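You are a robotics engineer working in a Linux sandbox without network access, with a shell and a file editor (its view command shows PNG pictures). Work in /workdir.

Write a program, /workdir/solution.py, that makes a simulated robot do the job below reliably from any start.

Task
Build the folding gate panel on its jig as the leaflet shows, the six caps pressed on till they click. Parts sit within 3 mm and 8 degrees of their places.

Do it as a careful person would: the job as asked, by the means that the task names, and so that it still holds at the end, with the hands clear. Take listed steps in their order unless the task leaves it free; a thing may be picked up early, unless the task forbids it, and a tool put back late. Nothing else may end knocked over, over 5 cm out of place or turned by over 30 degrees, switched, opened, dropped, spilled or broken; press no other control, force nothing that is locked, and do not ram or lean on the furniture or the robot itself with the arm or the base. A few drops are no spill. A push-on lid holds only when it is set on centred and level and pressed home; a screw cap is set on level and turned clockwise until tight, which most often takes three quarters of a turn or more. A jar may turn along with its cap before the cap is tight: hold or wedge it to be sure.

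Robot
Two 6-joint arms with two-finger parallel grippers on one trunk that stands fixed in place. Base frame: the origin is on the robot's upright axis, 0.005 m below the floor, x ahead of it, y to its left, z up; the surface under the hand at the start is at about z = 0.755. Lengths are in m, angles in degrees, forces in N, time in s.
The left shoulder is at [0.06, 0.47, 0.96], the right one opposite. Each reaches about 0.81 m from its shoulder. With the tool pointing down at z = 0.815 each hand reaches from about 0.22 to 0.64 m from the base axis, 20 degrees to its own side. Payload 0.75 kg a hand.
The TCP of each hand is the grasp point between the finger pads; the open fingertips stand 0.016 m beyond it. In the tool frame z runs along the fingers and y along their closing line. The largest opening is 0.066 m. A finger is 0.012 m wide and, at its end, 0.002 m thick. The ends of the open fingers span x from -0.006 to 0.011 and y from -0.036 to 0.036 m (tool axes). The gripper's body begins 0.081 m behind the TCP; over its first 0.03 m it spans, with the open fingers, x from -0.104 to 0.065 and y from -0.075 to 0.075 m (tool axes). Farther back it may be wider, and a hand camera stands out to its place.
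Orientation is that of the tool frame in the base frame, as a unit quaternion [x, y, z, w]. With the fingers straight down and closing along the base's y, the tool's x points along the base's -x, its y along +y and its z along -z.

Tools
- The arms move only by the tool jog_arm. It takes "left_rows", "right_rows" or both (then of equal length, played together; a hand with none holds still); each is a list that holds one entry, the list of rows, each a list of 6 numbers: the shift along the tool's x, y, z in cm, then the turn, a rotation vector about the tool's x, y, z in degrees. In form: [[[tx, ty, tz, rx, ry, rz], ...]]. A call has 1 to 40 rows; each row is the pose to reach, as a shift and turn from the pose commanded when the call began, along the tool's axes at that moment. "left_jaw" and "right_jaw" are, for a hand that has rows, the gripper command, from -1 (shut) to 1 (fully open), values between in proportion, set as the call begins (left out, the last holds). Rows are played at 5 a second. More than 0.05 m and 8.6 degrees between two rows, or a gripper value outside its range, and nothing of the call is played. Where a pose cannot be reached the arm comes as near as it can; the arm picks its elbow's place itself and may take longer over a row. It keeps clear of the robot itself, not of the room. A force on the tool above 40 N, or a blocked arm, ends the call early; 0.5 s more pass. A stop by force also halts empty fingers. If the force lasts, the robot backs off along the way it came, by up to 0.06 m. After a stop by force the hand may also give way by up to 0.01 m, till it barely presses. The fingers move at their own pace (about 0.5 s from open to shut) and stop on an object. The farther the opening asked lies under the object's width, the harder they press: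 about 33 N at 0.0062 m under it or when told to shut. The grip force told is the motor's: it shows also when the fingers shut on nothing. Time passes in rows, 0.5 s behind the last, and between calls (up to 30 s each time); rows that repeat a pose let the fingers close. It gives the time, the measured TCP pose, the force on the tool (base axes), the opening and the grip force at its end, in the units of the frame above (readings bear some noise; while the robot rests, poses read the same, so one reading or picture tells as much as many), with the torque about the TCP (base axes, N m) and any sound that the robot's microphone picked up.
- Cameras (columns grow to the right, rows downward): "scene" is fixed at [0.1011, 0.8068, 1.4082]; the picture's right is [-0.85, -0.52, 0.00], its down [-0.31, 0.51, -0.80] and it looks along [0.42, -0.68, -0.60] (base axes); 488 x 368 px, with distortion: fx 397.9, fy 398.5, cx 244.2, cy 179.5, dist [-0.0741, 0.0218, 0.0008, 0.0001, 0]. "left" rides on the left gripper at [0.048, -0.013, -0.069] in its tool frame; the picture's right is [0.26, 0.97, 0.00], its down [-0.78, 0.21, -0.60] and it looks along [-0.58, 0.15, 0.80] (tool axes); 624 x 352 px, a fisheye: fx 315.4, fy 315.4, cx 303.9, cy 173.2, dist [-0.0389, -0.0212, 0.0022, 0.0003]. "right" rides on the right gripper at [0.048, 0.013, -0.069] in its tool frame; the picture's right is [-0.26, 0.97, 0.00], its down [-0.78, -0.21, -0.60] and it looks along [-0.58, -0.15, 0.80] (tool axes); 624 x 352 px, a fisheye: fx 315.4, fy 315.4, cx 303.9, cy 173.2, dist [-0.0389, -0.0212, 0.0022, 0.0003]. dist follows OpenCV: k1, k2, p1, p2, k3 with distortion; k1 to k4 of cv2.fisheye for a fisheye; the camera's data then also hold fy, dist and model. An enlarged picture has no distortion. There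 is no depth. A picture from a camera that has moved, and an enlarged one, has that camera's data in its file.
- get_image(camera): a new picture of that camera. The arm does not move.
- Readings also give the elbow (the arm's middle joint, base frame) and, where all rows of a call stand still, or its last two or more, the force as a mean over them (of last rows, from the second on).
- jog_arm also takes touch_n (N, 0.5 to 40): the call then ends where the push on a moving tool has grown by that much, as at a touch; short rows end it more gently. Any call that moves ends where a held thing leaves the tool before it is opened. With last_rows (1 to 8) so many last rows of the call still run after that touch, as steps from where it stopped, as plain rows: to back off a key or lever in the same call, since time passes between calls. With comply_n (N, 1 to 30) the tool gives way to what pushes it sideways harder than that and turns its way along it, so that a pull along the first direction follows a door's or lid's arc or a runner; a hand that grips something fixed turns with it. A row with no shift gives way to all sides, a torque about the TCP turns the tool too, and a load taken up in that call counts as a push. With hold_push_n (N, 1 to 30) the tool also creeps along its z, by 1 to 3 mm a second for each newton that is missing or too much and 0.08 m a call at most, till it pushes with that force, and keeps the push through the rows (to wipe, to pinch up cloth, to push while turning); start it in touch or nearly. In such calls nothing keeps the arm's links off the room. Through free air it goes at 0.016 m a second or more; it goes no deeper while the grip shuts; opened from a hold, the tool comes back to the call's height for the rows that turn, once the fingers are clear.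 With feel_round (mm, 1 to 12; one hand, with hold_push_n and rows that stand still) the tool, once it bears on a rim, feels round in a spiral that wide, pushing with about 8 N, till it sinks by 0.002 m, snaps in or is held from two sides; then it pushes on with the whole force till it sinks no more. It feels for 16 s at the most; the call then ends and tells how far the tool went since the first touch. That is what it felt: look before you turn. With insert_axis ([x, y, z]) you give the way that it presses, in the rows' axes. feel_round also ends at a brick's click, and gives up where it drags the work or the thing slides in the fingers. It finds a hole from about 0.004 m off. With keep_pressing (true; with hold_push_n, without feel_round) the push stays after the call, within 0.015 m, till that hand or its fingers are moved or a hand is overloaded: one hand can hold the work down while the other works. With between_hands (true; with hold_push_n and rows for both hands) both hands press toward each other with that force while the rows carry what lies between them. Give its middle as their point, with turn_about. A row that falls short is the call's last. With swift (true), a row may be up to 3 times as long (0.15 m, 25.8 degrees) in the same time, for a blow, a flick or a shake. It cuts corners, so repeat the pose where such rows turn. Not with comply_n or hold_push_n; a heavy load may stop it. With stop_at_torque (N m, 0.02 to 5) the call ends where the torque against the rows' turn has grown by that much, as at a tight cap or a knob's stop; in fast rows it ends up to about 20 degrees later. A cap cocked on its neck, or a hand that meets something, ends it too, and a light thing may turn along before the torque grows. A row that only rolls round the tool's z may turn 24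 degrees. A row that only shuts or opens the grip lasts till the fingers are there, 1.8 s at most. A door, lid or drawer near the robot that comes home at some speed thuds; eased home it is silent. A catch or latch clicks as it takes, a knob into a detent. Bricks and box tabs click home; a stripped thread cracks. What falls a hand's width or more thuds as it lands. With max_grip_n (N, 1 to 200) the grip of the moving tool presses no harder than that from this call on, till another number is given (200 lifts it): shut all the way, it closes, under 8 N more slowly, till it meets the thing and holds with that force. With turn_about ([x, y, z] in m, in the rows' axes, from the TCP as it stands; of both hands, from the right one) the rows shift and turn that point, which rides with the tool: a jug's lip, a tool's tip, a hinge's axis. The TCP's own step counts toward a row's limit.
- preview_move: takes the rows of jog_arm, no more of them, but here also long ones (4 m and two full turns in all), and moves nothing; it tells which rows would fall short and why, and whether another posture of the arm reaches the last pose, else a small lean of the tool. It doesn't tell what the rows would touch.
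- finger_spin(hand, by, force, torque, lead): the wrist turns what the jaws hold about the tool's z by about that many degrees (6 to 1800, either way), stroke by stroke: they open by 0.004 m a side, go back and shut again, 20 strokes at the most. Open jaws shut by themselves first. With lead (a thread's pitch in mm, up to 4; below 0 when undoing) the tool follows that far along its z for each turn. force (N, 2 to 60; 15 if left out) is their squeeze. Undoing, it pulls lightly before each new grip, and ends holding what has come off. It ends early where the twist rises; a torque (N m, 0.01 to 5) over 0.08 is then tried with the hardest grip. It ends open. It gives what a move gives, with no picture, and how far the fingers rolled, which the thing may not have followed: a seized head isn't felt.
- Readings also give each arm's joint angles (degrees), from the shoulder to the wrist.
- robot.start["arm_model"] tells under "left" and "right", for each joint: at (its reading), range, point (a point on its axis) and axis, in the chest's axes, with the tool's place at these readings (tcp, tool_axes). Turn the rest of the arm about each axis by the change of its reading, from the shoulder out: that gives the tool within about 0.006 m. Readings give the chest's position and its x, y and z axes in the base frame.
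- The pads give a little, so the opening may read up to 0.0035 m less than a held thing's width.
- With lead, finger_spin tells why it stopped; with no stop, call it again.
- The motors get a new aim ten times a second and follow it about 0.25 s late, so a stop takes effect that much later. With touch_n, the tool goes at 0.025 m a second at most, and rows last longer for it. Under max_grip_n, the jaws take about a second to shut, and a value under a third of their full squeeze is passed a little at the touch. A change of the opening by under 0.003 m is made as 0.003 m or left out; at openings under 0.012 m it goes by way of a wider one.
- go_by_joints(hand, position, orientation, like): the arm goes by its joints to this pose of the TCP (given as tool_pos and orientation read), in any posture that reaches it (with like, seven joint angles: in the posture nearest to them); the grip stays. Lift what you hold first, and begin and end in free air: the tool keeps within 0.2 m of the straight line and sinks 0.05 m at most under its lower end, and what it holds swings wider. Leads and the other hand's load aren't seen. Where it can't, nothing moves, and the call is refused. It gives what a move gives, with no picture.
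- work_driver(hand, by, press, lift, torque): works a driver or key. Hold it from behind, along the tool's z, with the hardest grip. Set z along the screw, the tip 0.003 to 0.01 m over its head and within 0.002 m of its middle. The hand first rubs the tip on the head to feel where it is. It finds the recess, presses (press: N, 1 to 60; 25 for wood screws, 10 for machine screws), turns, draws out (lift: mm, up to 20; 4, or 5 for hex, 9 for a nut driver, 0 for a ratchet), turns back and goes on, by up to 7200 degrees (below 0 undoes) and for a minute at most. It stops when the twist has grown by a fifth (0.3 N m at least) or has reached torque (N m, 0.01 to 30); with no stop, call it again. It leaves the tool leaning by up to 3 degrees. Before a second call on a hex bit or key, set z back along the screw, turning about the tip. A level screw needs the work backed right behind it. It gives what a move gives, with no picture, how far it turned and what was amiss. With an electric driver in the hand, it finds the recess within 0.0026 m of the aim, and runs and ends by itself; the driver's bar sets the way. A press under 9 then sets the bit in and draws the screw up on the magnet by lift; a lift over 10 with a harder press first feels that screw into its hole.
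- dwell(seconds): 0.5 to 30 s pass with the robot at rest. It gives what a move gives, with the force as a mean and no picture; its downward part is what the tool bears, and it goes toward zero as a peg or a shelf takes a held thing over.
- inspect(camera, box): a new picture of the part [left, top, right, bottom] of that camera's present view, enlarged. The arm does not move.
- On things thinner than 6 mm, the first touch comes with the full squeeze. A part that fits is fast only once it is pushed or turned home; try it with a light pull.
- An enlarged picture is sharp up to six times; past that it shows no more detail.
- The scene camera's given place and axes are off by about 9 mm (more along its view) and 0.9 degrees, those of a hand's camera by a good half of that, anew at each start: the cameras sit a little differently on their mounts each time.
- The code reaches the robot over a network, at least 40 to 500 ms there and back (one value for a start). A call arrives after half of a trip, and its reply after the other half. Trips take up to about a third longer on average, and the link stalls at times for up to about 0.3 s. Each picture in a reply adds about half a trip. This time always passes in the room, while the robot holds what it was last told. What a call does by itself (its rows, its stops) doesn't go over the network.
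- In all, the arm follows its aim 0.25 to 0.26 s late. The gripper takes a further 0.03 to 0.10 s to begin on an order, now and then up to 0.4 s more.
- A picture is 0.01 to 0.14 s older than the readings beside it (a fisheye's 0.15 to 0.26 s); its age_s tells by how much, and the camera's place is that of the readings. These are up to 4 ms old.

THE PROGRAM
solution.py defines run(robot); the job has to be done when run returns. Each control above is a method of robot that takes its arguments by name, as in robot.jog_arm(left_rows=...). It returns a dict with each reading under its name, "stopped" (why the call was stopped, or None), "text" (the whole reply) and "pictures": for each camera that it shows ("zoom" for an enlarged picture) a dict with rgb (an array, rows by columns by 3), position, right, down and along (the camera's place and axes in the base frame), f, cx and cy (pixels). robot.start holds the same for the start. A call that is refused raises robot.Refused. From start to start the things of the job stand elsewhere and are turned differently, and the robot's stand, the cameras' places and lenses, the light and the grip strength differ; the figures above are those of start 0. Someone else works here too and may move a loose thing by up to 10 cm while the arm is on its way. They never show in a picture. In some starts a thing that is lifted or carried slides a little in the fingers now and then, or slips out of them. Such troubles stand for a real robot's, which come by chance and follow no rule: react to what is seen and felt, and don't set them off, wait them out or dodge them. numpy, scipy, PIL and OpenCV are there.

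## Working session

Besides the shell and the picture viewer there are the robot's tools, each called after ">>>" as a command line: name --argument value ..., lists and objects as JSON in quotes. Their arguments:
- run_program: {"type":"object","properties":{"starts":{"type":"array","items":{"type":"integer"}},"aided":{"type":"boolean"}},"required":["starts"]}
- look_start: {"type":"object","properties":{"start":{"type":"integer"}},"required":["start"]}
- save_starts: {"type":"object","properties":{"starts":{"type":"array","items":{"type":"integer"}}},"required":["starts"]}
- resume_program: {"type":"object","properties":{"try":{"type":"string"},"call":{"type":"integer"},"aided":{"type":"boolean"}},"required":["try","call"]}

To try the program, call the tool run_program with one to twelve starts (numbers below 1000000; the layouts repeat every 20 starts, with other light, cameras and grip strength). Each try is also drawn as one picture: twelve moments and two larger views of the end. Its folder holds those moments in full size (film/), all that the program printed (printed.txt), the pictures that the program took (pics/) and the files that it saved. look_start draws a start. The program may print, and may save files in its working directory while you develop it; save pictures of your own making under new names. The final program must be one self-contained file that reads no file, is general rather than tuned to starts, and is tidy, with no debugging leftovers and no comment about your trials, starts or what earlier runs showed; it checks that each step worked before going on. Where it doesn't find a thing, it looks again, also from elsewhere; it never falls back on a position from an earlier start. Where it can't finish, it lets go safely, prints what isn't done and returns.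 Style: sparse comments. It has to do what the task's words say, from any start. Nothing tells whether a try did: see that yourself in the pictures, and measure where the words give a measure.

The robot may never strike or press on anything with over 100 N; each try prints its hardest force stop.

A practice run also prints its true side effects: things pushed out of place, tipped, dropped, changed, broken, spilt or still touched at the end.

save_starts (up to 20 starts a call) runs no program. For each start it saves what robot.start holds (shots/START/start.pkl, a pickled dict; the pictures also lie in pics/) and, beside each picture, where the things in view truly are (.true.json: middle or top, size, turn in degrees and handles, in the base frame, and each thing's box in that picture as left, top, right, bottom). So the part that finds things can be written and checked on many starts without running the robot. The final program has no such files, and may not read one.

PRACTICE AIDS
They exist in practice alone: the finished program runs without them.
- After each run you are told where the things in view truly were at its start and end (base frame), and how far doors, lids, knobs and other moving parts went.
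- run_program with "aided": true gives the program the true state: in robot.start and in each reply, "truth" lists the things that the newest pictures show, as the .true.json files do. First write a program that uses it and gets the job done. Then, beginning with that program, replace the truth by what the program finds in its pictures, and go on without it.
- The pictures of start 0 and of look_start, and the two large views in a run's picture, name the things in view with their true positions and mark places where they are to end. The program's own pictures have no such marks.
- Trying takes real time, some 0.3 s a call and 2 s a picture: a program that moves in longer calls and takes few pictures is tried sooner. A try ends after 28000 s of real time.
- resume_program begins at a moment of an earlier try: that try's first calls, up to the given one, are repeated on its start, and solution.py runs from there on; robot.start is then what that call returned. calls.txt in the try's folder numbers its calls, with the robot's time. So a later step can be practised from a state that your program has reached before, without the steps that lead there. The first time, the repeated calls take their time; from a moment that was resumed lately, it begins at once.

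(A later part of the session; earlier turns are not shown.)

```bash
cd /workdir && cat src/d_map.py
```

```text
# ---------------------------------------------------------------- the bench

TABLE_Z = 755.0
TRAYS = ('post tray', 'slat tray')
STOCK = {'slat tray': ('plain slat', 'riveted slat', 'cap'), 'post tray': ('post', 'spacer')}
SIGHTS = (((0, 0), 0), ((-70, -40), 0.7), ((-30, 60), -0.7), ((110, -90), 0.7), ((110, 90), -0.7),
          ((-130, 140), 0), ((-130, -140), 0))
PARTS = {'post': 3, 'riveted slat': 2, 'plain slat': 2, 'spacer': 4, 'cap': 6}


def motion(jig, other):
    """From one pose of the jig to another, the short way round."""
    return min([other.pose @ spin('z', a) @ inv(jig.pose) for a in (0, np.pi)], key=lambda T: abs(yaw_of(T)))


class Relief:
    """Heights of some bodies on a 1 mm grid."""

    CORNER = np.array([-200.0, -1300.0])

    def __init__(self, bodies, margin=0):
        self.grid = np.full((1300, 2600), TABLE_Z, np.float32)
        clouds = [apply(body.pose, solid.points) for body in bodies for solid in body.solids]
        for cloud in sorted(clouds, key=lambda c: c[:, 2].max()):
            corners = (cloud[:, :2] - self.CORNER)[:, ::-1].round().astype(np.int32)
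            cv2.fillConvexPoly(self.grid, cv2.convexHull(np.ascontiguousarray(corners)), cloud[:, 2].max())
        if margin:
            self.grid = cv2.dilate(self.grid, cv2.getStructuringElement(cv2.MORPH_ELLIPSE, (2 * margin + 1,) * 2))

    def under(self, points):
        cells = np.clip((points[..., :2] - self.CORNER).round(), 0, np.subtract(self.grid.shape, 1)).astype(int)
        return self.grid[cells[..., 0], cells[..., 1]]


class Bench:
    """The map of the things on the table, and the two arms that look at them."""

    def __init__(self, robot):
        calibration = Calibration()
        self.arms = [Arm(robot, hand, calibration) for hand in SIDE]
        self.bodies, self.jig = [], None
        self.parked, self.leads, self.surveyed = set(), [], False
        self.daring, self.misfits = 0.0, 0

    def all(self, *kinds):
        return [body for body in self.bodies if body.kind in kinds or family(body.kind) in kinds]

    def nearest_arm(self, place):
        return min(self.arms, key=lambda arm: norm(SHOULDER[arm.hand][:2] - place[:2]))

    def park(self, arm):
        if arm not in self.parked:
            self.rise(arm)
            rest = backward(arm.hand, tool_pose(350, 470 * SIDE[arm.hand], 1080, 0, 10 * DEG))
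            arm.swing(self.route(arm, np.r_[rest[:5], arm.q[5]]))
            self.parked.add(arm)

    def rise(self, arm, height=110.0):
        """Lifts the tool straight up, and draws it in where the arm is too short for that."""
        tool = arm.pose()
        lift = TABLE_Z + height - tool[2, 3]
        inward = (SHOULDER[arm.hand] - tool[:3, 3])[:2]
        if lift > 15:
            goals = shift(*(np.arange(0, 80, 10)[:, None] * inward / norm(inward)).T, lift) @ tool
            room = arm.room(goals)
            arm.glide(goals[np.minimum(room, 0).argmax()])

    def travel(self, arm, tool):
        """Takes one arm to a pose above the table, with the other out of its way."""
        for other in self.arms:
            if other is not arm:
                self.park(other)
        self.parked.discard(arm)
        q = arm.joints(tool)
        if joint_room(arm.hand, q) < -4 * DEG:
            raise Trouble(f'the {arm.hand} arm cannot reach there')
        self.rise(arm, min(110.0, tool[2, 3] - TABLE_Z))
        arm.swing(self.route(arm, q))

    def route(self, arm, goal):
        """Stops for a move by the joints, drawn in and up as far as the hand and its load need to pass clear."""
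        points = np.r_[np.concatenate(PALM), [[0, 0, 16]]]
        if arm.held:
            points = np.r_[points, apply(arm.hold, arm.held.solids[0].points)]
        for share in np.linspace(0, 1, 7):
            stops = np.array([arm.q, arm.q, goal, goal])
            stops[1:3, 1:3] += share * (np.array([-5, 0]) * DEG - stops[1:3, 1:3])
            swept = apply(arm.pose(np.r_[np.linspace(stops[1], stops[2], 25), stops[::3]]), points)
            lowest, beyond = swept[..., 2].min(1), intrusion(self, swept, 15) if self.jig else np.zeros(27)
            if lowest.min() > min(lowest[-2:].min() - 3, TABLE_Z + 90) and beyond.max() < beyond[-2:].max() + 3:
                break
        return stops[1:] if share else [goal]

    def hover(self, arm, place, height, turn=0.0):
        """Puts the camera where it looks down on a place, which it sees best just ahead of the fingers."""
        outward = place[:2] - SHOULDER[arm.hand][:2]
        bearing = np.arctan2(outward[1], outward[0])
        aside, back = [g.ravel() for g in np.meshgrid(np.arange(-90, 91, 10) * DEG, np.arange(0.25 * height, 500, 20))]
        heading = bearing + aside
        tools = tool_pose(place[0] - back * np.cos(heading), place[1] - back * np.sin(heading),
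                          TABLE_Z + height - 85, heading, 35 * DEG)
        q = arm.joints(tools)
        cost = (back / 50 + abs(aside - turn) + 0.3 * abs(q - arm.q).max(1) + 100 * (joint_room(arm.hand, q) < 0)
                + (intrusion(self, tools[:, None, :3, 3], 60) if self.jig else 0))
        self.travel(arm, tools[np.nanargmin(cost)])

    def hand(self, arm, traced=False):
        hand = Body('hand', arm.pose(), hand_solids(arm.opening, traced))
        hand.rides = not traced
        return hand

    def look(self, arm, reach=0.0, views=None):
        """Corrects the arm's pose, the map and the hold on a part by new pictures. Tells whether they fit the map."""
        views = views or arm.views(WIDE, NARROW)
        camera, doubt = arm.pose() @ arm.mount, arm.camera_doubt()
        if arm.held:
            arm.held.pose = arm.pose() @ arm.hold
        height = max(camera[2, 3] - TABLE_Z, 100)
        reach = max(reach, 3, 1.5 * norm([doubt[0] + height * doubt[4], doubt[1] - height * doubt[3]]))
        before = [body.pose for body in self.bodies]
        sought = [body for body in self.bodies if body.doubt.size]
        for body in self.bodies:
            if body is not self.jig and body not in sought:
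                body.loosen(0.15 if body.slot else 0.7)
        for wider in (1, 3):
            found = fit(self.bodies + [self.hand(arm)], camera, doubt * wider, views, reach * wider)
            fixed = [body for body in self.bodies if not body.rides]
            edges, matched = sum(b.edges for b in fixed), sum(b.edges * b.match for b in fixed)
            good = matched > max(20, 0.45 * edges - 50)
            if good:
                arm.found_at(found, min(1.0, matched / 200))
            if arm.held and arm.held.match > 0.6:
                arm.hold = arm.mount @ inv(found) @ arm.held.pose
            for body, pose in zip(self.bodies, before):
                if not (good and body in sought and body.match > 0.35):
                    body.pose = pose
            if arm.held:
                arm.held.pose = arm.pose() @ arm.hold
            DEV.looked(arm, self, 'look', arm.hand[0], 'reach %.0f match %.0f/%.0f' % (reach, matched, edges), 'cam', untwist(inv(camera) @ found) / [1, 1, 1, DEG, DEG, DEG])  # DEV
            if good:
                break
        for body in self.bodies:
            body.doubt = np.zeros((6, 0))
        shaky = [board for board in self.all('jig', 'tray') if board.edges > 150 and board.match < 0.3]
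        self.misfits = self.misfits + 1 if shaky or not good else 0
        return good

    def get_bearings(self, arm, last_seen):
        """Finds the open fingers and the jig in the camera of an arm whose pose is only roughly known."""
        arm.set_jaw(66.0)
        side = SIDE[arm.hand]
        places = [last_seen.place] * 3 if last_seen else [[470, 60 * side], [470, 480 * side], [250, 850 * side]]
        for place, turn in zip(places, (0.6 * side, 0.0, -0.6 * side)):
            self.hover(arm, np.array(place, float), 400, turn)
            views = arm.views(WIDE, NARROW, MEDIUM)
            hand = self.hand(arm, traced=True)
            camera = fit([hand], hand.pose @ arm.mount, np.diag([4, 4, 4, 0.004, 0.004, 0.004]), views[1:2], 12)
            DEV.say('fingers', hand.match, hand.edges, untwist(inv(arm.mount) @ inv(hand.pose) @ camera)[:3], arm.white)  # DEV
            if hand.match < 0.6:
                continue
            arm.mount = inv(hand.pose) @ camera
            trials = []
            for pose in spot('jig', views[0], camera, [hand], TABLE_Z, camera[:2, 3], 550, 4):
                jig = Body('jig', pose).loosen(30)
                found = fit([jig, self.hand(arm)], camera, arm.camera_doubt(), views[1:], 45)
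                trials.append((jig.match * (jig.edges > 150), jig, found))
            DEV.say('jig', [(round(j.match, 2), round(j.edges)) for _, j, _ in trials])  # DEV
            match, jig, found = max(trials, key=lambda t: t[0], default=(0, None, None))
            if match > 0.6:
                if not self.jig:
                    self.jig = jig.loosen(0)
                    self.bodies.append(jig)
                arm.found_at(motion(jig, self.jig) @ found, 0.5)
                self.look(arm, views=views[1:])
                self.discover_trays(arm, views[::2])
                return True
        return False

    def ready(self, arm):
        if arm.seen_at is None and not self.get_bearings(arm, self.jig):
            raise Trouble(f'the {arm.hand} camera does not find the jig')

    def try_out(self, arm, views, trials, reach, instead=None):
        """The one of some trial bodies that can be fitted to the pictures best, if any fits."""
        for body in trials:
            near = [b for b in self.bodies if b is not instead
                    and norm(b.place - body.place) < b.solids[0].radius + body.solids[0].radius + 60]
            fit([body, self.hand(arm)] + near, arm.pose() @ arm.mount, np.zeros((6, 0)), views,
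                np.clip(3 * abs(body.doubt).max(), 1.5, reach), traced=1)
        body = max(trials, key=lambda b: b.quality - 3 / (b.edges + 10))
        DEV.event('try', kind=body.kind, pose=body.pose, all=[(round(b.match, 2), round(b.edges)) for b in trials])  # DEV
        return body.loosen(0) if body.match > 0.55 and body.edges > 25 else None

    def follow(self, arm, part, doubt):
        """Corrects a part's pose by a look; where it fits badly, tries how else it may lie. Tells if it was seen."""
        def unfix(body, scale, upward=0.0):
            return body.slacken(arm.pose(), scale * doubt) if part.rides else body.loosen(scale * doubt, upward)
        views, before = arm.views(WIDE, NARROW), arm.pose() @ arm.hold if part.rides else part.pose
        unfix(part, 1)
        DEV_hold = arm.hold  # DEV
        good = self.look(arm, 2.5 * doubt, views)
        if min(part.match, part.detail) < (0.59 if is_bar(part.kind) else 0.75):
            trials = [unfix(Body(part.kind, before), 0.3), unfix(Body(part.kind, before), 3, 5)]
            trials += [unfix(Body(part.kind, pose), 2 / doubt) for pose in self.other_poses(arm, part)]
            best = self.try_out(arm, views, trials, 12, part)
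            DEV.say('  retry %.2f %.2f' % (part.match, part.detail), *([best.match, best.detail, trials.index(best) if best in trials else -1, best.middle - part.middle] if best else []))  # DEV
            if best and best.quality > part.quality + 0.08:
                part.pose, arm.hold = best.pose, inv(arm.pose()) @ best.pose
                part.match, part.detail = best.match, best.detail
        self.sort_slats(arm, views[1])
        DEV.say('  %s %.2f %.2f/%d w %.0f' % ('load' if part.rides else 'part', part.match, part.detail, part.edges, arm.opening), untwist(inv(DEV_hold) @ arm.hold if part.rides else inv(before) @ part.pose) / [1, 1, 1, DEG, DEG, DEG])  # DEV
        return (good or part.rides) and part.match > 0.5

    def other_poses(self, arm, part):
        if is_bar(part.kind):
            return part.pose @ shift(y=np.array([-7.0, 7, -14, 14, -22, 22]))
        if part.rides:
            tips = arm.pose() @ shift(*TIPS[0])
            moves = [shift(-4.0), shift(4.0), shift(z=4.0), spin('y', -25 * DEG), spin('y', 25 * DEG)]
            return tips @ moves @ inv(tips) @ part.pose
        floors = Relief([b for b in self.bodies if b is not part]).under(np.array(turned([(9, 0)], *part.middle[:2])))
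        ray, poses = part.middle - apply(arm.pose(), arm.mount[:3, 3]), []
        for floor in np.unique(floors):
            x, y, _ = part.middle + ray / ray[2] * (floor + part.solids[0].middle[2] - part.middle[2])
            poses.append(level(x, y, floor, yaw_of(part.pose)))
            if part.kind == 'cap':
                poses += list(level(x, y, floor, np.arange(0, 360, 30) * DEG) @ ON_ITS_SIDE)
        return poses

    def sort_slats(self, arm, view):
        """Tells the slats apart by the colour of the brass rivet."""
        camera = arm.pose() @ arm.mount
        patch = np.dstack([*np.mgrid[-4:4.1:0.5, -12:12.1:0.5], np.full((17, 49), 8)])
        for slat in self.spare('slat'):
            pixels = view.pixels(apply(inv(camera) @ slat.pose, patch))
            middle = pixels[::8, 16:33:8].reshape(-1, 2)
            shown = view.shows(middle) & (cast([self.hand(arm)], camera, view.rays(middle))[2] < 0)
            if shown.all() and slat.match > 0.6 and not (arm.held or slat.rested):
                tints = tint(view.colours(pixels))
                brassy = np.sort(tints[..., 1] * (tints[..., 0] > 0), axis=None)[-24]
                DEV.event('rivet', value=brassy, pose=slat.pose)  # DEV
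                slat.kind = 'riveted slat' if brassy > 0.12 else 'plain slat'
                slat.solids = SHAPES[slat.kind]

    def resting(self, kind, pose, relief):
        footprint = apply(pose, SHAPES[kind][0].points.max(0) * [0.5, 0.9, 0] * np.linspace(-1, 1, 41)[:, None])
        return shift(z=relief.under(footprint).max() - pose[2, 3]) @ pose

    def discover_trays(self, arm, views):
        camera, view = arm.pose() @ arm.mount, views[0]
        face = np.dstack([*np.mgrid[-110:110:4, -110:110:4], np.full((55, 55), 20)])
        for pose in spot('post tray', view, camera, [self.hand(arm)], TABLE_Z, camera[:2, 3],
                         1.6 * (camera[2, 3] - TABLE_Z), 4, self.all('jig', 'tray')):
            green = likeness(view.colours(view.pixels(apply(inv(camera) @ pose, face))), [GREEN]).mean()
            kinds = [kind for kind in TRAYS if not self.all(kind)
                     and (self.all('post') or (green > 0.04) == (kind == 'post tray'))]
            if kinds and all(norm(b.place - pose[:3, 3]) > 190 for b in self.all('jig', 'tray')):
                trials = [Body(kind, pose @ spin('z', a)).loosen(25) for kind in kinds for a in (0, 90 * DEG)]
                tray = self.try_out(arm, views, trials, 25)
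                if tray and tray.match > 0.7 and tray.edges > 60 and self.visible(arm, view, tray) > 0.6:
                    self.bodies.append(tray)

    def visible(self, arm, view, body):
        """The share of a body's top that is in the picture and not behind the hand."""
        camera = arm.pose() @ arm.mount
        grid = np.array(list(itertools.product(np.linspace(-1, 1, 7), np.linspace(-1, 1, 7), [1])))
        pixels = view.pixels(apply(inv(camera) @ body.pose, grid * body.solids[0].points.max(0)))
        return np.mean(view.shows(pixels) & (cast([self.hand(arm)], camera, view.rays(pixels))[2] < 0))

    def discover(self, arm, views):
        """Adds to the map what the pictures show and it still lacks."""
        camera = arm.pose() @ arm.mount
        eye, hand = camera[:3, 3], self.hand(arm)
        height = eye[2] - TABLE_Z
        if len(self.all('tray')) < 2:
            self.discover_trays(arm, views)
        for kinds, tray, z in ((['post'], 0, TRAY), (['plain slat', 'riveted slat'], 1, 20.5), (['spacer'], 0, 20.0),
                               (['cap'], 1, TRAY)):
            relief = Relief([b for b in self.bodies if not b.rides])
            if not self.lacking(*kinds) or not self.all(TRAYS[tray]):
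                continue
            for pose in spot(kinds[0], views[0], camera, [hand], TABLE_Z + z, eye, 1.25 * height, 10):
                if not self.lacking(*kinds) or self.taken(kinds[0], pose):
                    continue
                rest = self.resting(kinds[0], pose, relief)[2, 3]
                on_tray = (abs(apply(inv(self.all(TRAYS[tray])[0].pose), pose[:3, 3])[:2]) < 105).all()
                drops = {round(pose[2, 3] - rest)} | ({0} if on_tray else set())
                ray = pose[:3, 3] + [0, 0, SHAPES[kinds[0]][0].middle[2]] - eye
                poses = [shift(*(-ray / ray[2] * drop)) @ pose @ shift(y=along) for drop in drops
                         for along in ((0, -12, 12) if is_bar(kinds[0]) else (0,))]
                body = self.try_out(arm, views, [Body(self.lacking(*kinds)[0], p).loosen(7) for p in poses], 7)
                if body and not self.taken(body.kind, body.pose):
                    self.bodies.append(body)
                    if not self.lacking(*kinds) and not self.surveyed:
                        self.orient_tray(arm, views, body.kind)
        self.sort_slats(arm, views[-1])

    def orient_tray(self, arm, views, kind):
        """A tray's outline is much the same every way round, but its bars lie lengthways and off its middle."""
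        bars = self.all(family(kind))
        for tray in self.all(family(kind) + ' tray'):
            row = level(*np.mean([b.place[:2] for b in bars], axis=0), TABLE_Z, yaw_of(bars[0].pose))
            trials = [Body(tray.kind, row @ spin('z', angle) @ shift(31.5)).loosen(8) for angle in (0, np.pi)]
            best = self.try_out(arm, views, trials, 8, tray)
            if best and norm(best.place - tray.place) < 30:
                tray.pose = best.pose

    def taken(self, kind, pose):
        """Whether a mapped part is already there."""
        for body in self.all(*PARTS):
            size = body.solids[0].points.max(0)[:2] + 4
            if ((abs(apply(inv(body.pose), pose[:3, 3])[:2]) < size).all() and not body.rides
                    and (body.slot is None or family(body.kind) == family(kind))):
                return True
        return False

    def lacking(self, *kinds):
        return [kind for kind in kinds or PARTS if len(self.all(kind)) < PARTS[kind]]

    def spare(self, kind):
        return [body for body in self.all(kind) if not body.slot]

    def inspect(self, place, turn=0.0, height=230.0):
        arm = self.nearest_arm(place)
        try:
            self.ready(arm)
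            self.hover(arm, place, height, turn)
        except Trouble as trouble:
            print(f'Looking elsewhere: {trouble}.')
            return
        if arm.jaw < 66:
            arm.set_jaw(66.0)
        views = arm.views(MEDIUM, NARROW)
        for tray in self.all('tray'):
            tray.loosen(4)
        if self.look(arm, 8, views):
            self.discover(arm, views)

    def start_afresh(self):
        """Maps the table anew, for when the pictures no longer fit the map. What is fitted stays on the jig."""
        jig, bodies = self.jig, self.bodies
        self.bodies, self.jig, self.misfits = [], None, 0
        if not any(self.get_bearings(arm, jig) for arm in self.arms[::-1]):
            self.bodies, self.jig = bodies, jig
            raise Trouble('the jig is not to be seen')
        self.surveyed = False
        for body in bodies:
            if body.slot:
                body.pose = motion(jig, self.jig) @ body.pose
                self.bodies.append(body)

    def survey(self, kind):
        """Looks around till the map holds the jig, the trays and a spare part of that kind."""
        if not self.jig or self.misfits > 2:
            self.start_afresh()
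        for turn, place in itertools.product((0, 0.9), self.leads):
            if self.lacking():
                self.inspect(place, turn)
        self.leads = []
        bearing = np.arctan2(*self.jig.place[1::-1])
        for angle in (-90, 90, 130, -130, -50, 50):
            if len(self.all('tray')) < 2:
                self.inspect(apply(level(*self.jig.place, bearing + angle * DEG), [280, 0, 0]), height=360)
        if len(self.all('tray')) < 2:
            raise Trouble('a tray is not to be seen')
        for tray, kinds in STOCK.items():
            for offset, turn in SIGHTS[:3]:
                if not self.surveyed and (self.lacking(*kinds) or not turn):
                    self.inspect(self.all(tray)[0].place[:2] + offset, turn)
        self.surveyed = True
        boards = sorted(self.all('jig', 'tray'), key=lambda board: kind not in STOCK.get(board.kind, ()))
        for board, (offset, turn) in itertools.product(boards, SIGHTS):
            if not self.spare(kind):
                self.inspect(board.place[:2] + offset, turn)
        if not self.spare(kind):
            raise Trouble(f'no spare {kind} is to be seen')


def intrusion(bench, points, margin=0.0):
    """How far each set of points reaches past the back of the jig, where the leaflet stands."""
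    ahead = np.r_[bench.jig.place[:2] / norm(bench.jig.place[:2]), 0]
    back = (apply(bench.jig.pose, bench.jig.solids[0].points) @ ahead).max()
    depth = points @ ahead - back - 25 + margin - 0.2 * (points[..., 2] - TABLE_Z)
    return np.maximum(0, np.minimum(depth, 330 - abs(points @ [-ahead[1], ahead[0], 0]))).max(-1)
```

```bash
cd /workdir && cat src/e_plan.py src/f_task.py
```

```text
# ---------------------------------------------------------------- planning

OPEN, WIDTH = 28.0, 16.0
RELAY = 3.0
TILTS = np.array([-45, -35, -20, -10, 0, 10, 20, 27, 35, 40, 45]) * DEG
# The fingers' lowest corner over the foot of a part: as liked, and at most.
DEPTH = {'post': (3.0, 7.0), 'slat': (-4.0, 0.8), 'spacer': (-3.0, 0.8), 'cap': (3.0, 6.0)}
MOST_DROP = {'post': 2.0, 'slat': 5.0, 'spacer': 7.0, 'cap': 1.5}
# A cap that is let go leaning like this falls on to its foot.
LEANING = shift(z=3.0) @ spin('x', 20 * DEG)
HEADINGS = spin('z', np.arange(0, 360, 30) * DEG)
ROLLS = {'post': (4, 9, 14, 20), 'slat': (3, 7)}


def hand_cloud():
    clouds = []
    for side, opening in itertools.product((-1, 1), (WIDTH + 1, OPEN)):
        rings = np.reshape(finger_piece(FINGER, side, opening), (-1, 4, 3))
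        clouds += [np.linspace(rings[0], rings[1], 7), np.linspace(rings[1], rings[2], 3), rings[3:],
                   (rings[0] + rings[0, ::-1]) / 2]
    for solid in (Solid(points, UNSEEN) for points in PALM):
        clouds.append(np.linspace(solid.points[solid.edges[:, 0]], solid.points[solid.edges[:, 1]], 7))
    return np.unique(np.concatenate([c.reshape(-1, 3) for c in clouds]).round(1), axis=0)


HAND = hand_cloud()


def grips(kind):
    """Rows of tilt, offset along the part, and cost."""
    offsets = (0, -12, 12, -24, 24, -36, 36, -48, 48, -60, 60) if is_bar(kind) else (0,)
    rows = [(tilt, offset, (offset / 30) ** 2) for tilt in TILTS for offset in offsets]
    if kind == 'cap':
        rows += [(tilt, offset, offset / 4) for tilt in np.r_[TILTS - 90 * DEG, TILTS + 90 * DEG] for offset in (0, 3)]
    return np.array(rows)


def grasp(kind, tilt, offset):
    """The tool's pose in the axes of a part. Steep tilts are for a cap that lies on its side."""
    tool = tool_pose(0, 0, 0, 90 * DEG, tilt)
    corners = apply(tool, [[FINGER[0, 1], 0, 16], [FINGER[0, 2], 0, 16]])
    ahead = (3.1 - 4 * np.sin(2 * tilt)) * np.cos(tilt) + 16 * np.sin(tilt)
    if is_bar(kind):
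        return shift(0, offset - ahead, DEPTH[family(kind)][0] - corners[..., 2].min(-1)) @ tool
    return np.where((abs(tilt) > 46 * DEG)[:, None, None], shift(z=CAP_TOP / 2 + offset) @ tool @ shift(-3.1, 0, -13.3),
                    shift(0, -ahead, DEPTH[kind][0] + offset - corners[..., 2].min(-1)) @ tool)


def stances(kind):
    """The ways in which a part can be turned and still be the same, with their costs; a bar may also roll a little."""
    if is_bar(kind):
        rolls = np.multiply(ROLLS[family(kind)], DEG)
        yaw, roll = [g.ravel() for g in np.meshgrid([0, np.pi], np.r_[0, rolls, -rolls])]
        return spin('z', yaw) @ spin('y', roll), 6 * abs(roll) / rolls[-1]
    return spin('z', np.arange(0, 360, 10) * DEG), np.zeros(36)


def rate(bench, arm, tools, relief, most_lift, sight=0.5, spare=0.0):
    """The cost of working at these tool poses, and how far each must be raised to clear what lies there."""
    cost, lift = np.full(tools.shape[:-2], np.inf), np.zeros(tools.shape[:-2])
    near = (tools[..., 2, 2] < -0.6) & (abs(tools[..., 2, 1]) < 0.4)
    q = arm.joints(tools[near])
    room = np.minimum(joint_room(arm.hand, q), arm.room(raised(tools[near], 45.0)) + 3 * DEG) + bench.daring + spare
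    near[near], q, room = room > 0, q[room > 0] / DEG, room[room > 0]
    if near.any():
        points = apply(tools[near], HAND)
        margin = np.clip(0.7 + 0.1 * (10 - HAND[:, 2]), 0.7, 7)
        lift[near] = np.maximum(0, (relief.under(points) + margin - points[..., 2]).max(-1))
        aslant = abs(np.arcsin(tools[near][:, 2, 0]) - 30 * DEG) / (25 * DEG)
        cost[near] = (np.exp(-room / (3 * DEG)) + (np.maximum(0, -q[:, 2] - 25) / 30) ** 2
                      + (np.maximum(0, 30 - q[:, 4]) / 12) ** 2 + 0.1 * lift[near] + 0.3 * intrusion(bench, points)
                      + sight * aslant ** 1.5 + 3 * abs(tools[near][:, 2, 1]))
    cost[lift > most_lift] = np.inf
    return cost, lift


def options(bench, arm, kind, pose, relief, purpose, chosen):
    """For each grip, the cost and the tool pose of the best way to take, lay or fit a part at a pose."""
    turns, extra = stances(kind)
    tools = pose @ turns @ grasp(kind, *chosen.T[:2])[:, None]
    most = np.ptp(DEPTH[family(kind)]) if purpose == 'take' else MOST_DROP[family(kind)]
    cost, lift = rate(bench, arm, tools, relief, most if pose[2, 2] > 0.7 else 0.5, 2.0 if purpose == 'fit' else 0.5)
    best = np.arange(len(tools)), (cost + extra).argmin(1)
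    return (cost + extra)[best], raised(tools[best], lift[best])


def rests(bench, part):
    """Poses on the jig and the trays where a part can lie level for a while, to be taken anew."""
    others = [b for b in bench.bodies if b is not part]
    exact, wide = Relief(others), Relief(others, 14 if is_bar(part.kind) else 18)
    half = part.solids[0].points[:, 1].max()
    line = np.linspace(-half, half, 57) if is_bar(part.kind) else np.zeros(1)
    places = [(x, y, yaw * DEG) for x in np.linspace(-1, 1, 9) for y in np.linspace(-1, 1, 7)
              for yaw in np.arange(0, 180, 22.5 if is_bar(part.kind) else 180)]
    poses = []
    for board, (x, y, yaw) in itertools.product(bench.all('jig', 'tray'), places):
        pose = board.pose @ level(*(board.solids[0].points.max(0)[:2] - 25) * [x, y], 0, yaw)
        points = apply(pose, np.outer(line, [0, 1, 0]))
        top = wide.under(points).max()
        borne = line[exact.under(points) > top - 0.5]
        flat = top < TABLE_Z + DECK + 1
        if len(borne) and (flat or family(part.kind) == 'slat' and top < TABLE_Z + DECK + 23) and (
                not is_bar(part.kind) or borne.min() < -40 and borne.max() > 40):
            poses.append(raised(pose, top - TABLE_Z))
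    return poses


def attitudes(kind):
    return [np.eye(4)] + list(HEADINGS[::3] @ ON_ITS_SIDE if kind == 'cap' else [])


class Planner:
    """Weighs the ways to bring a part to a goal, at once or by laying it down and taking it anew."""

    def __init__(self, bench, part):
        self.bench, self.part, self.grips = bench, part, grips(part.kind)
        self.relief = Relief([b for b in bench.bodies if b is not part], 2)
        self.take = self.costs(part.pose, 'take') + part.failures + 3 * RELAY * part.toppled

    def costs(self, pose, purpose):
        """By arm and grip."""
        return self.grips[:, 2] / 2 + [options(self.bench, arm, self.part.kind, pose, self.relief, purpose, self.grips)[0]
                                       for arm in self.bench.arms]

    def best(self, last, stops):
        """The costs of the first carry, and its stop if any, given the costs of the last putting down."""
        total, rest = self.take + last, None
        for pose in stops:
            first = self.take + self.costs(pose, 'lay') + (1 + self.part.rested) * RELAY
            if first.min() + last.min() < total.min():
                both = first + (self.costs(pose, 'take') + last).min()
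                if both.min() < total.min():
                    total, rest = both, pose
        return total, rest

    def stand_up(self):
        """The same for setting a cap upright that lies on its side."""
        spots = rests(self.bench, self.part)
        spots = np.concatenate([spot @ HEADINGS for spot in spots[::len(spots) // 10 + 1]])
        upright = spots @ LEANING
        last = np.array([self.costs(pose, 'lay') for pose in upright])
        total, rest = self.best(last.min(0), spots @ ON_ITS_SIDE)
        return total, upright[last.reshape(len(last), -1)[:, total.argmin()].argmin()] if rest is None else rest


def plan(bench, parts, goal):
    """The next carry toward a goal: (part, arm, grip, where to lay it down on the way or None)."""
    planners = [Planner(bench, part) for part in parts]
    last = {planner: planner.costs(goal, 'fit') for planner in planners}
    planner = min(planners, key=lambda p: (p.take + last[p]).min())
    total, rest = planner.take + last[planner], None
    handiest = min(planners, key=lambda p: p.take.min() + p.part.rested)
    if total.min() > handiest.take.min() + last[handiest].min() + RELAY:
        relay = (handiest.stand_up() if handiest.part.toppled else
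                 handiest.best(last[handiest], rests(bench, handiest.part)))
        if relay[0].min() < total.min():
            planner, (total, rest) = handiest, relay
    if not np.isfinite(total.min()):
        bench.daring = 2 * DEG
        raise Trouble(f'no arm can bring a {planner.part.kind} to its place')
    arm, grip = np.unravel_index(total.argmin(), total.shape)
    DEV.say('PLAN', planner.part.kind, bench.arms[arm].hand, 'tilt %.0f off %.0f cost' % (planner.grips[grip, 0] / DEG, planner.grips[grip, 1]), total.min(), '' if rest is None else 'rest %s' % untwist(inv(bench.jig.pose) @ rest)[[0, 1, 2, 5]])  # DEV
    return planner.part, bench.arms[arm], planner.grips[grip], rest


def plan_press(bench, cap):
    """The arm, the tool's pose in the cap's axes and the point of the fingertips with which to press on a cap."""
    tilt, heading = [g.ravel() for g in np.meshgrid(TILTS[TILTS > 0], np.arange(0, 360, 10) * DEG)]
    point = np.array([FINGER[0, 1], 0, FINGER[0, 0]])
    poses = tool_pose(0, 0, CAP_TOP, heading, tilt) @ shift(*-point)
    relief = Relief([b for b in bench.bodies if b is not cap], 2)
    costs = []
    for arm in bench.arms:
        q = np.nan_to_num(arm.joints(cap.pose @ poses))
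        costs.append(rate(bench, arm, cap.pose @ poses, relief, 0.0, 0.0)[0] + abs(tilt - 20 * DEG) + abs(q[:, 3])
                     + 0.5 * abs(q - arm.q).max(1))
    if not np.isfinite(np.min(costs)):
        raise Trouble('no arm can press on the cap')
    arm, best = np.unravel_index(np.argmin(costs), np.shape(costs))
    DEV.say('PLAN press', bench.arms[arm].hand, 'tilt %.0f cost %.1f' % (tilt[best] / DEG, np.min(costs)))  # DEV
    return bench.arms[arm], poses[best], point


# ---------------------------------------------------------------- the job

# Aims toward the shoulder and across. A part that bears on a pin drifts outward, so they begin on the near side.
SEARCH = np.array([[0.4, 0], [0.9, 0], [0.4, 1.1], [0.4, -1.1], [-0.7, 0], [1.8, 0], [0.4, 0]])


class Slot:
    """A place in the panel: a nest for a post, or the pins (post, end) that a part goes on."""

    def __init__(self, kind, height, *pins):
        self.kind, self.height, self.pins = kind, height, pins
        self.part, self.done, self.failures = None, False, 0


def leaflet():
    lower, upper = POST_TOP, POST_TOP + LAYER
    return [[Slot('post', 0.0, (post, 0)) for post in (-1, 1, 0)],
            [Slot('spacer', lower, pin) for pin in ((-1, 1), (1, -1))],
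            [Slot('riveted slat', lower, (post, -1), (post + 1, 1)) for post in (-1, 0)],
            [Slot('plain slat', upper, (post, 1), (post + 1, -1)) for post in (-1, 0)],
            [Slot('spacer', upper, pin) for pin in ((-1, -1), (1, 1))],
            [Slot('cap', upper + LAYER, pin) for pin in itertools.product((-1, 0, 1), (-1, 1))]]


def key_points(kind):
    return np.array([[0, -HOLE_Y, 0], [0, HOLE_Y, 0]] if is_bar(kind) else [[0.0, 0, 0]])


class Job(Bench):
    def __init__(self, robot):
        super().__init__(robot)
        self.steps = leaflet()

    def post(self, number):
        return next(slot.part for slot in self.steps[0] if slot.pins[0][0] == number)

    def pin(self, post, end):
        """The foot of the post under a pin."""
        feet = apply(self.post(post).pose, [[0, -PIN_Y, 0], [0, PIN_Y, 0]])
        return max(feet, key=lambda foot: end * foot @ self.jig.pose[:3, 1])

    def seat(self, slot):
        if slot.kind == 'post':
            return self.jig.pose @ shift(PITCH * slot.pins[0][0], 0, DECK)
        pins = np.array([self.pin(*pin) for pin in slot.pins])
        along = pins[-1] - pins[0]
        return level(*pins.mean(0)[:2], TABLE_Z + DECK + slot.height, np.arctan2(-along[0], along[1]))

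    def find(self, arm, part, doubt):
        before = part.pose
        if not self.follow(arm, part, doubt):
            if not part.slot or self.misfits == 0:
                self.lose(part)
            raise Trouble(f'the {part.kind} is not where it should be')
        if norm(untwist(inv(before) @ part.pose)[3:]) > 20 * DEG:
            raise Trouble(f'the {part.kind} lies another way round')

    def lose(self, part):
        self.bodies.remove(part)
        if part.slot:
            part.slot.part, part.slot.done = None, False
        self.leads.append(part.place[:2])

    def take(self, part, arm, grip):
        kind, relief = part.kind, Relief([b for b in self.bodies if b is not part], 2)
        tool = options(self, arm, kind, part.pose, relief, 'take', grip[None])[1][0]
        where = inv(part.pose) @ tool
        arm.jaw = 50.0
        self.travel(arm, self.above(arm, tool, 70))
        self.find(arm, part, 4)
        clear = apply(part.pose, part.solids[0].points)[:, 2].max() - apply(part.pose @ where, HAND)[:, 2].min() + 6
        arm.jaw = OPEN
        arm.glide(raised(part.pose @ where, clear), 12, poised=True)
        self.find(arm, part, 2)
        if part.kind != kind:
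            raise Trouble('the slat is of the other sort')
        part.failures += 1
        arm.settle(raised(part.pose @ where, clear), TIPS, 2.5, 4)
        arm.glide(raised(part.pose @ where, 2.5), 6, poised=True)
        arm.settle(part.pose @ where, TIPS, 1.0, 0.8, tries=5)
        DEV.say('TAKE miss', arm.misses(part.pose @ where, TIPS)[0], 'push', arm.push)  # DEV
        arm.hold = inv(arm.pose()) @ part.pose
        arm.set_jaw(0.0, rows=2)
        if not 10 < arm.opening < 19:
            self.lose(part)
            raise Trouble(f'the fingers missed the {kind}')
        arm.held, part.rides = part, True
        arm.hold = shift(y=-apply(arm.hold, part.solids[0].middle)[1]) @ arm.hold
        arm.glide(raised(arm.pose(), 40.0), 8)
        if not self.follow(arm, part, 2):
            raise Trouble(f'the {kind} is not to be made out in the fingers')
        part.failures -= 1

    def above(self, arm, tool, height):
        heights = np.arange(height, 25, -5.0)
        tools = raised(tool, heights)
        return tools[np.minimum(arm.room(tools), 0).argmax()]

    def put(self, arm, seat, mouth=0.0, guides=()):
        """Brings the held part to its seat, where the guides begin to lead it `mouth` mm higher up."""
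        part = arm.held
        relief = Relief([b for b in self.bodies if b is not part], 2)
        turns, extra = stances(part.kind)
        tools = seat() @ turns @ inv(arm.hold)
        cost, lifts = rate(self, arm, tools, relief, MOST_DROP[family(part.kind)] + 4, spare=2 * DEG)
        best = np.argmin(cost + extra + 0.1 * np.nan_to_num(abs(arm.joints(tools) - arm.q).max(1)))
        if not np.isfinite(cost[best]):
            raise Trouble(f'the {part.kind} cannot be set down as it is held')
        aside = np.zeros(2)

        def goal(height):
            return shift(*aside, height) @ seat() @ turns[best] @ inv(arm.hold), apply(arm.hold, key_points(part.kind))

        def lower(*heights):
            for height in heights:
                if arm.push < 2:
                    arm.nudge(arm.best_shift(*goal(height))[0], free=False)
                    DEV.say('  DOWN %.1f' % height, arm.misses(*goal(height)).ravel(), 'push', arm.push)  # DEV
        approach = goal(0.0)[0]
        if guides and not is_bar(part.kind):
            approach = shift(*-22 * approach[:2, 0] / norm(approach[:2, 0]) * (approach[2, 0] > 0.2)) @ approach
        self.travel(arm, self.above(arm, approach, 60))
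        for guide in guides:
            guide.loosen(0.2 if is_bar(part.kind) else 0.6)
        self.follow(arm, part, 1.5)
        if self.misfits:
            raise Trouble('the jig is not where it should be')
        DEV.say('  guides', *[untwist(inv(self.jig.pose) @ g.pose)[:2] for g in guides])  # DEV
        arm.clicked, lengthways = False, 0.0
        for aim in SEARCH @ spin('z', np.pi + arm.q[0])[:2, :2].T:
            aside, top = aim + lengthways, max(mouth, lifts[best])
            arm.glide(goal(top + 7)[0], 12, poised=True)
            self.follow(arm, part, 1)
            arm.settle(*goal(top + 3), 0.7 if guides else 0.9 if mouth else 2.5)
            DEV.say('SETTLED', arm.misses(*goal(top + 3)).ravel(), 'play %.2f' % (arm.play[0, 1] / DEG))  # DEV
            if not mouth:
                break
            lower(mouth - 1.5, mouth - 5)
            if arm.clicked:
                break
            self.follow(arm, part, 1)
            heights = arm.misses(*goal(mouth))[:, 2]
            DEV.say('SEEN', arm.misses(*goal(mouth)).ravel())  # DEV
            if heights.max() < -2.3:
                break
            if not guides and np.ptp(heights) > 2:
                lengthways = lengthways + 1.8 * np.sign(heights[0] - heights[1]) * part.pose[:2, 1]
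            arm.glide(raised(arm.pose(), 6.0), 6)
        else:
            raise Trouble(f'the {part.kind} does not go on')
        proud = SNAP * (part.kind == 'cap' and mouth > 0)
        lowest = lifts[best] + proud
        lower(*np.arange(lowest - 0.5, max(mouth - 7, lowest), 6)[::-1])
        self.let_go(arm)
        self.check(arm, part, raised(seat(), proud), mouth > 0, guides)

    def check(self, arm, part, pose, fitted, guides):
        """Sees how a part lies that has just been let go."""
        leaning = 0.7 < pose[2, 2] < 0.99
        part.pose = level(*pose[:2, 3], pose[2, 3] - LEANING[2, 3]) if leaning else pose
        if not fitted:
            return self.find(arm, part, 2)
        part.loosen(1.5, 3 if is_bar(part.kind) else 0)
        for guide in guides:
            guide.loosen(0.4)
        good = self.look(arm, 4)
        off = apply(inv(pose) @ part.pose, key_points(part.kind)) - key_points(part.kind)
        DEV.say('PUT %.2f/%.0f' % (part.match, part.edges), off.ravel())  # DEV
        if not good or part.match < 0.5:
            self.lose(part)
        if part not in self.bodies or max(abs(off[:, :2]).max(), off[:, 2].max()) > 3.5:
            raise Trouble(f'the {part.kind} does not lie as it should')
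        part.pose = level(*part.place[:2], pose[2, 3], yaw_of(part.pose))

    def let_go(self, arm):
        if arm.held:
            arm.held.pose, arm.held.rides = arm.pose() @ arm.hold, False
        arm.held = None
        arm.set_jaw(OPEN, rows=2)
        arm.glide(self.above(arm, arm.pose(), 45), 8)
        arm.set_jaw(50.0)

    def carry(self, slot):
        """Brings one part to a slot, or a stage nearer to it."""
        part, arm, grip, rest = plan(self, self.spare(slot.kind), self.seat(slot))
        if arm.seen_at is None:
            return self.ready(arm)
        self.take(part, arm, grip)
        if rest is not None:
            part.rested += 1
            self.put(arm, lambda: rest)
        else:
            guides = [self.post(post) for post, end in slot.pins if end]
            self.put(arm, lambda: self.seat(slot), PIN_TOP - slot.height if guides else NEST_TOP - DECK, guides)
            slot.part, part.slot, slot.done = part, slot, slot.kind != 'cap' or arm.clicked
            DEV.say('DONE', slot.kind, slot.pins)  # DEV

    def press_home(self, slot):
        """Presses on a cap with the shut fingertips till it clicks."""
        cap = slot.part
        arm, where, point = plan_press(self, cap)

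        def goal(height):
            return raised(cap.pose @ where, height), point[None]
        arm.jaw = 50.0
        self.travel(arm, self.above(arm, goal(0.0)[0], 30))
        self.find(arm, cap, 1)
        arm.jaw = 0.0
        arm.glide(goal(6.0)[0], 6, poised=True)
        arm.settle(*goal(4.0), 1.3, 2.0)
        arm.clicked = False
        for height in (0.0, -2.5):
            if arm.push < 1.5:
                arm.nudge(arm.best_shift(*goal(height))[0], free=False)
                DEV.say('  DOWN %.1f' % height, arm.misses(*goal(0.0)).ravel(), 'push', arm.push)  # DEV
        arm.press(point)
        if arm.clicked:
            slot.done, cap.pose = True, level(*cap.place[:2], self.seat(slot)[2, 3])
        arm.glide(self.above(arm, arm.pose(), 45), 12)
        arm.jaw = 50.0
        if not slot.done:
            raise Trouble('the cap did not click')

    def lay_down(self, arm):
        """Gets rid of a part after a mishap: at a free place, or else on what lies under it."""
        part = arm.held
        part.failures += 1
        relief = Relief([b for b in self.bodies if b is not part], 2)
        try:
            self.rise(arm)
            tools = stances(part.kind)[0] @ inv(arm.hold)
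            poses = [pose @ attitude for pose in rests(self, part) for attitude in attitudes(part.kind)]
            rest = min(poses, default=part.pose, key=lambda pose: rate(self, arm, pose @ tools, relief, 4)[0].min()
                       + norm(pose[:3, 3] - part.place) / 200)
            self.put(arm, lambda: rest)
        finally:
            if arm.held and arm.opening > 8:
                points = apply(arm.pose(), np.r_[HAND, apply(arm.hold, part.solids[0].points)])
                arm.glide(raised(arm.pose(), 1 + (relief.under(points) - points[:, 2]).max()), 8)
                self.let_go(arm)
                self.lose(part)

    def empty_hands(self):
        for arm in self.arms:
            part = arm.held
            if part and arm.opening > 8:
                self.lay_down(arm)
            elif arm.jaw < 50:
                if part:
                    part.pose = arm.pose() @ arm.hold
                    self.lose(part)
                self.let_go(arm)

    def next_slot(self, step):
        """The far places come first, while there is still room to lay parts down on the way."""
        tray = next(self.all(tray)[0] for tray in TRAYS if step[0].kind in STOCK[tray])
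        shoulder = SHOULDER[self.nearest_arm(tray.place).hand]
        return max([slot for slot in step if not slot.done],
                   key=lambda slot: (-(slot.failures // 3), bool(slot.part), norm(self.seat(slot)[:3, 3] - shoulder)))

    def fill(self, step):
        kind = step[0].kind
        for _ in range(10 + 5 * len(step)):
            slot = None
            try:
                self.empty_hands()
                if not any(slot.part and not slot.done for slot in step):
                    self.survey(kind)
                DEV.checkpoint(self)  # DEV
                slot = self.next_slot(step)
                if slot.part:
                    self.press_home(slot)
                else:
                    self.carry(slot)
            except Trouble as trouble:
                print(f'Trying again: {trouble}.')
                DEV.say('TROUBLE', trouble)  # DEV
                if slot:
                    slot.failures += 1
            if all(slot.done for slot in step):
                return
        raise Trouble(f'a {kind} could not be fitted')

    def build(self):
        for step in self.steps:
            if not all(slot.done for slot in step):  # DEV
                self.fill(step)  # DEV
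            continue  # DEV
            self.fill(step)

    def withdraw(self):
        for step in [self.empty_hands] + [lambda arm=arm: self.park(arm) for arm in self.arms]:
            try:
                step()
            except Trouble as trouble:
                print(f'While withdrawing: {trouble}.')


def run(robot):
    job = Job(robot)
    try:
        job.build()
    except Trouble as trouble:
        print(f'Giving up: {trouble}.')
    job.withdraw()
    left = [slot.kind for slot in itertools.chain(*job.steps) if not slot.done]
    print('Not fitted: ' + ', '.join(f'{left.count(kind)} x {kind}' for kind in PARTS if kind in left)
          if left else 'The panel is built and all six caps have clicked.')
```

```bash
cd /workdir; ls dev; ls runs | tail -20; cat dev/ed.py dev/build.py
```

```text
__pycache__
build.py
bundle.pkl
bundle0.py
bundle1.py
calls.py
colours.py
core.py
crops.py
devhook.py
disc.py
ed.py
ends.py
errs.py
fric.py
geo0.py
holds.py
ins.py
joints.py
kin0.py
lg.sh
offline.py
plansim.py
plot.py
replay.py
rivets.py
show.py
stiff.py
tr.py
vis0.py
019_start0
019_start1
019_start10
019_start12
019_start15
019_start17
019_start2
019_start3
019_start4
019_start5
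019_start6
019_start8
020_start11
020_start20
020_start21
020_start22
020_start24
020_start28
020_start35
020_start37
def sub(fn,old,new,count=1):
    p='/workdir/src/'+fn; s=open(p).read()
    assert s.count(old)==count,(fn,s.count(old),old[:60]); open(p,'w').write(s.replace(old,new))
def between(fn,start,end,new):
    p='/workdir/src/'+fn; s=open(p).read(); assert s.count(start)==1,(fn,s.count(start),start)
    a=s.index(start); b=s.index(end,a+1) if end else len(s); open(p,'w').write(s[:a]+new+s[b:])
import sys,glob,re
src=''.join(open(f).read() for f in sorted(glob.glob('/workdir/src/[a-y]_*.py')))
if len(sys.argv)>1 and sys.argv[1]=='final':
    out='\n'.join(l for l in src.split('\n') if not l.endswith('# DEV'))
    open('/workdir/solution.py','w').write(out)
else:
    src=src.replace('import itertools\n','import itertools, sys; sys.path.insert(0,"/workdir/dev"); import devhook as DEV\n',1)
    open('/workdir/dev/core.py','w').write(src)
    if len(sys.argv)>1 and sys.argv[1]!='core':
        extra=open(sys.argv[1]).read() if sys.argv[1]!='dev' else ''
        open('/workdir/solution.py','w').write(src+'\n'+extra+'\nrun=DEV.wrap(run,globals())\n')
```

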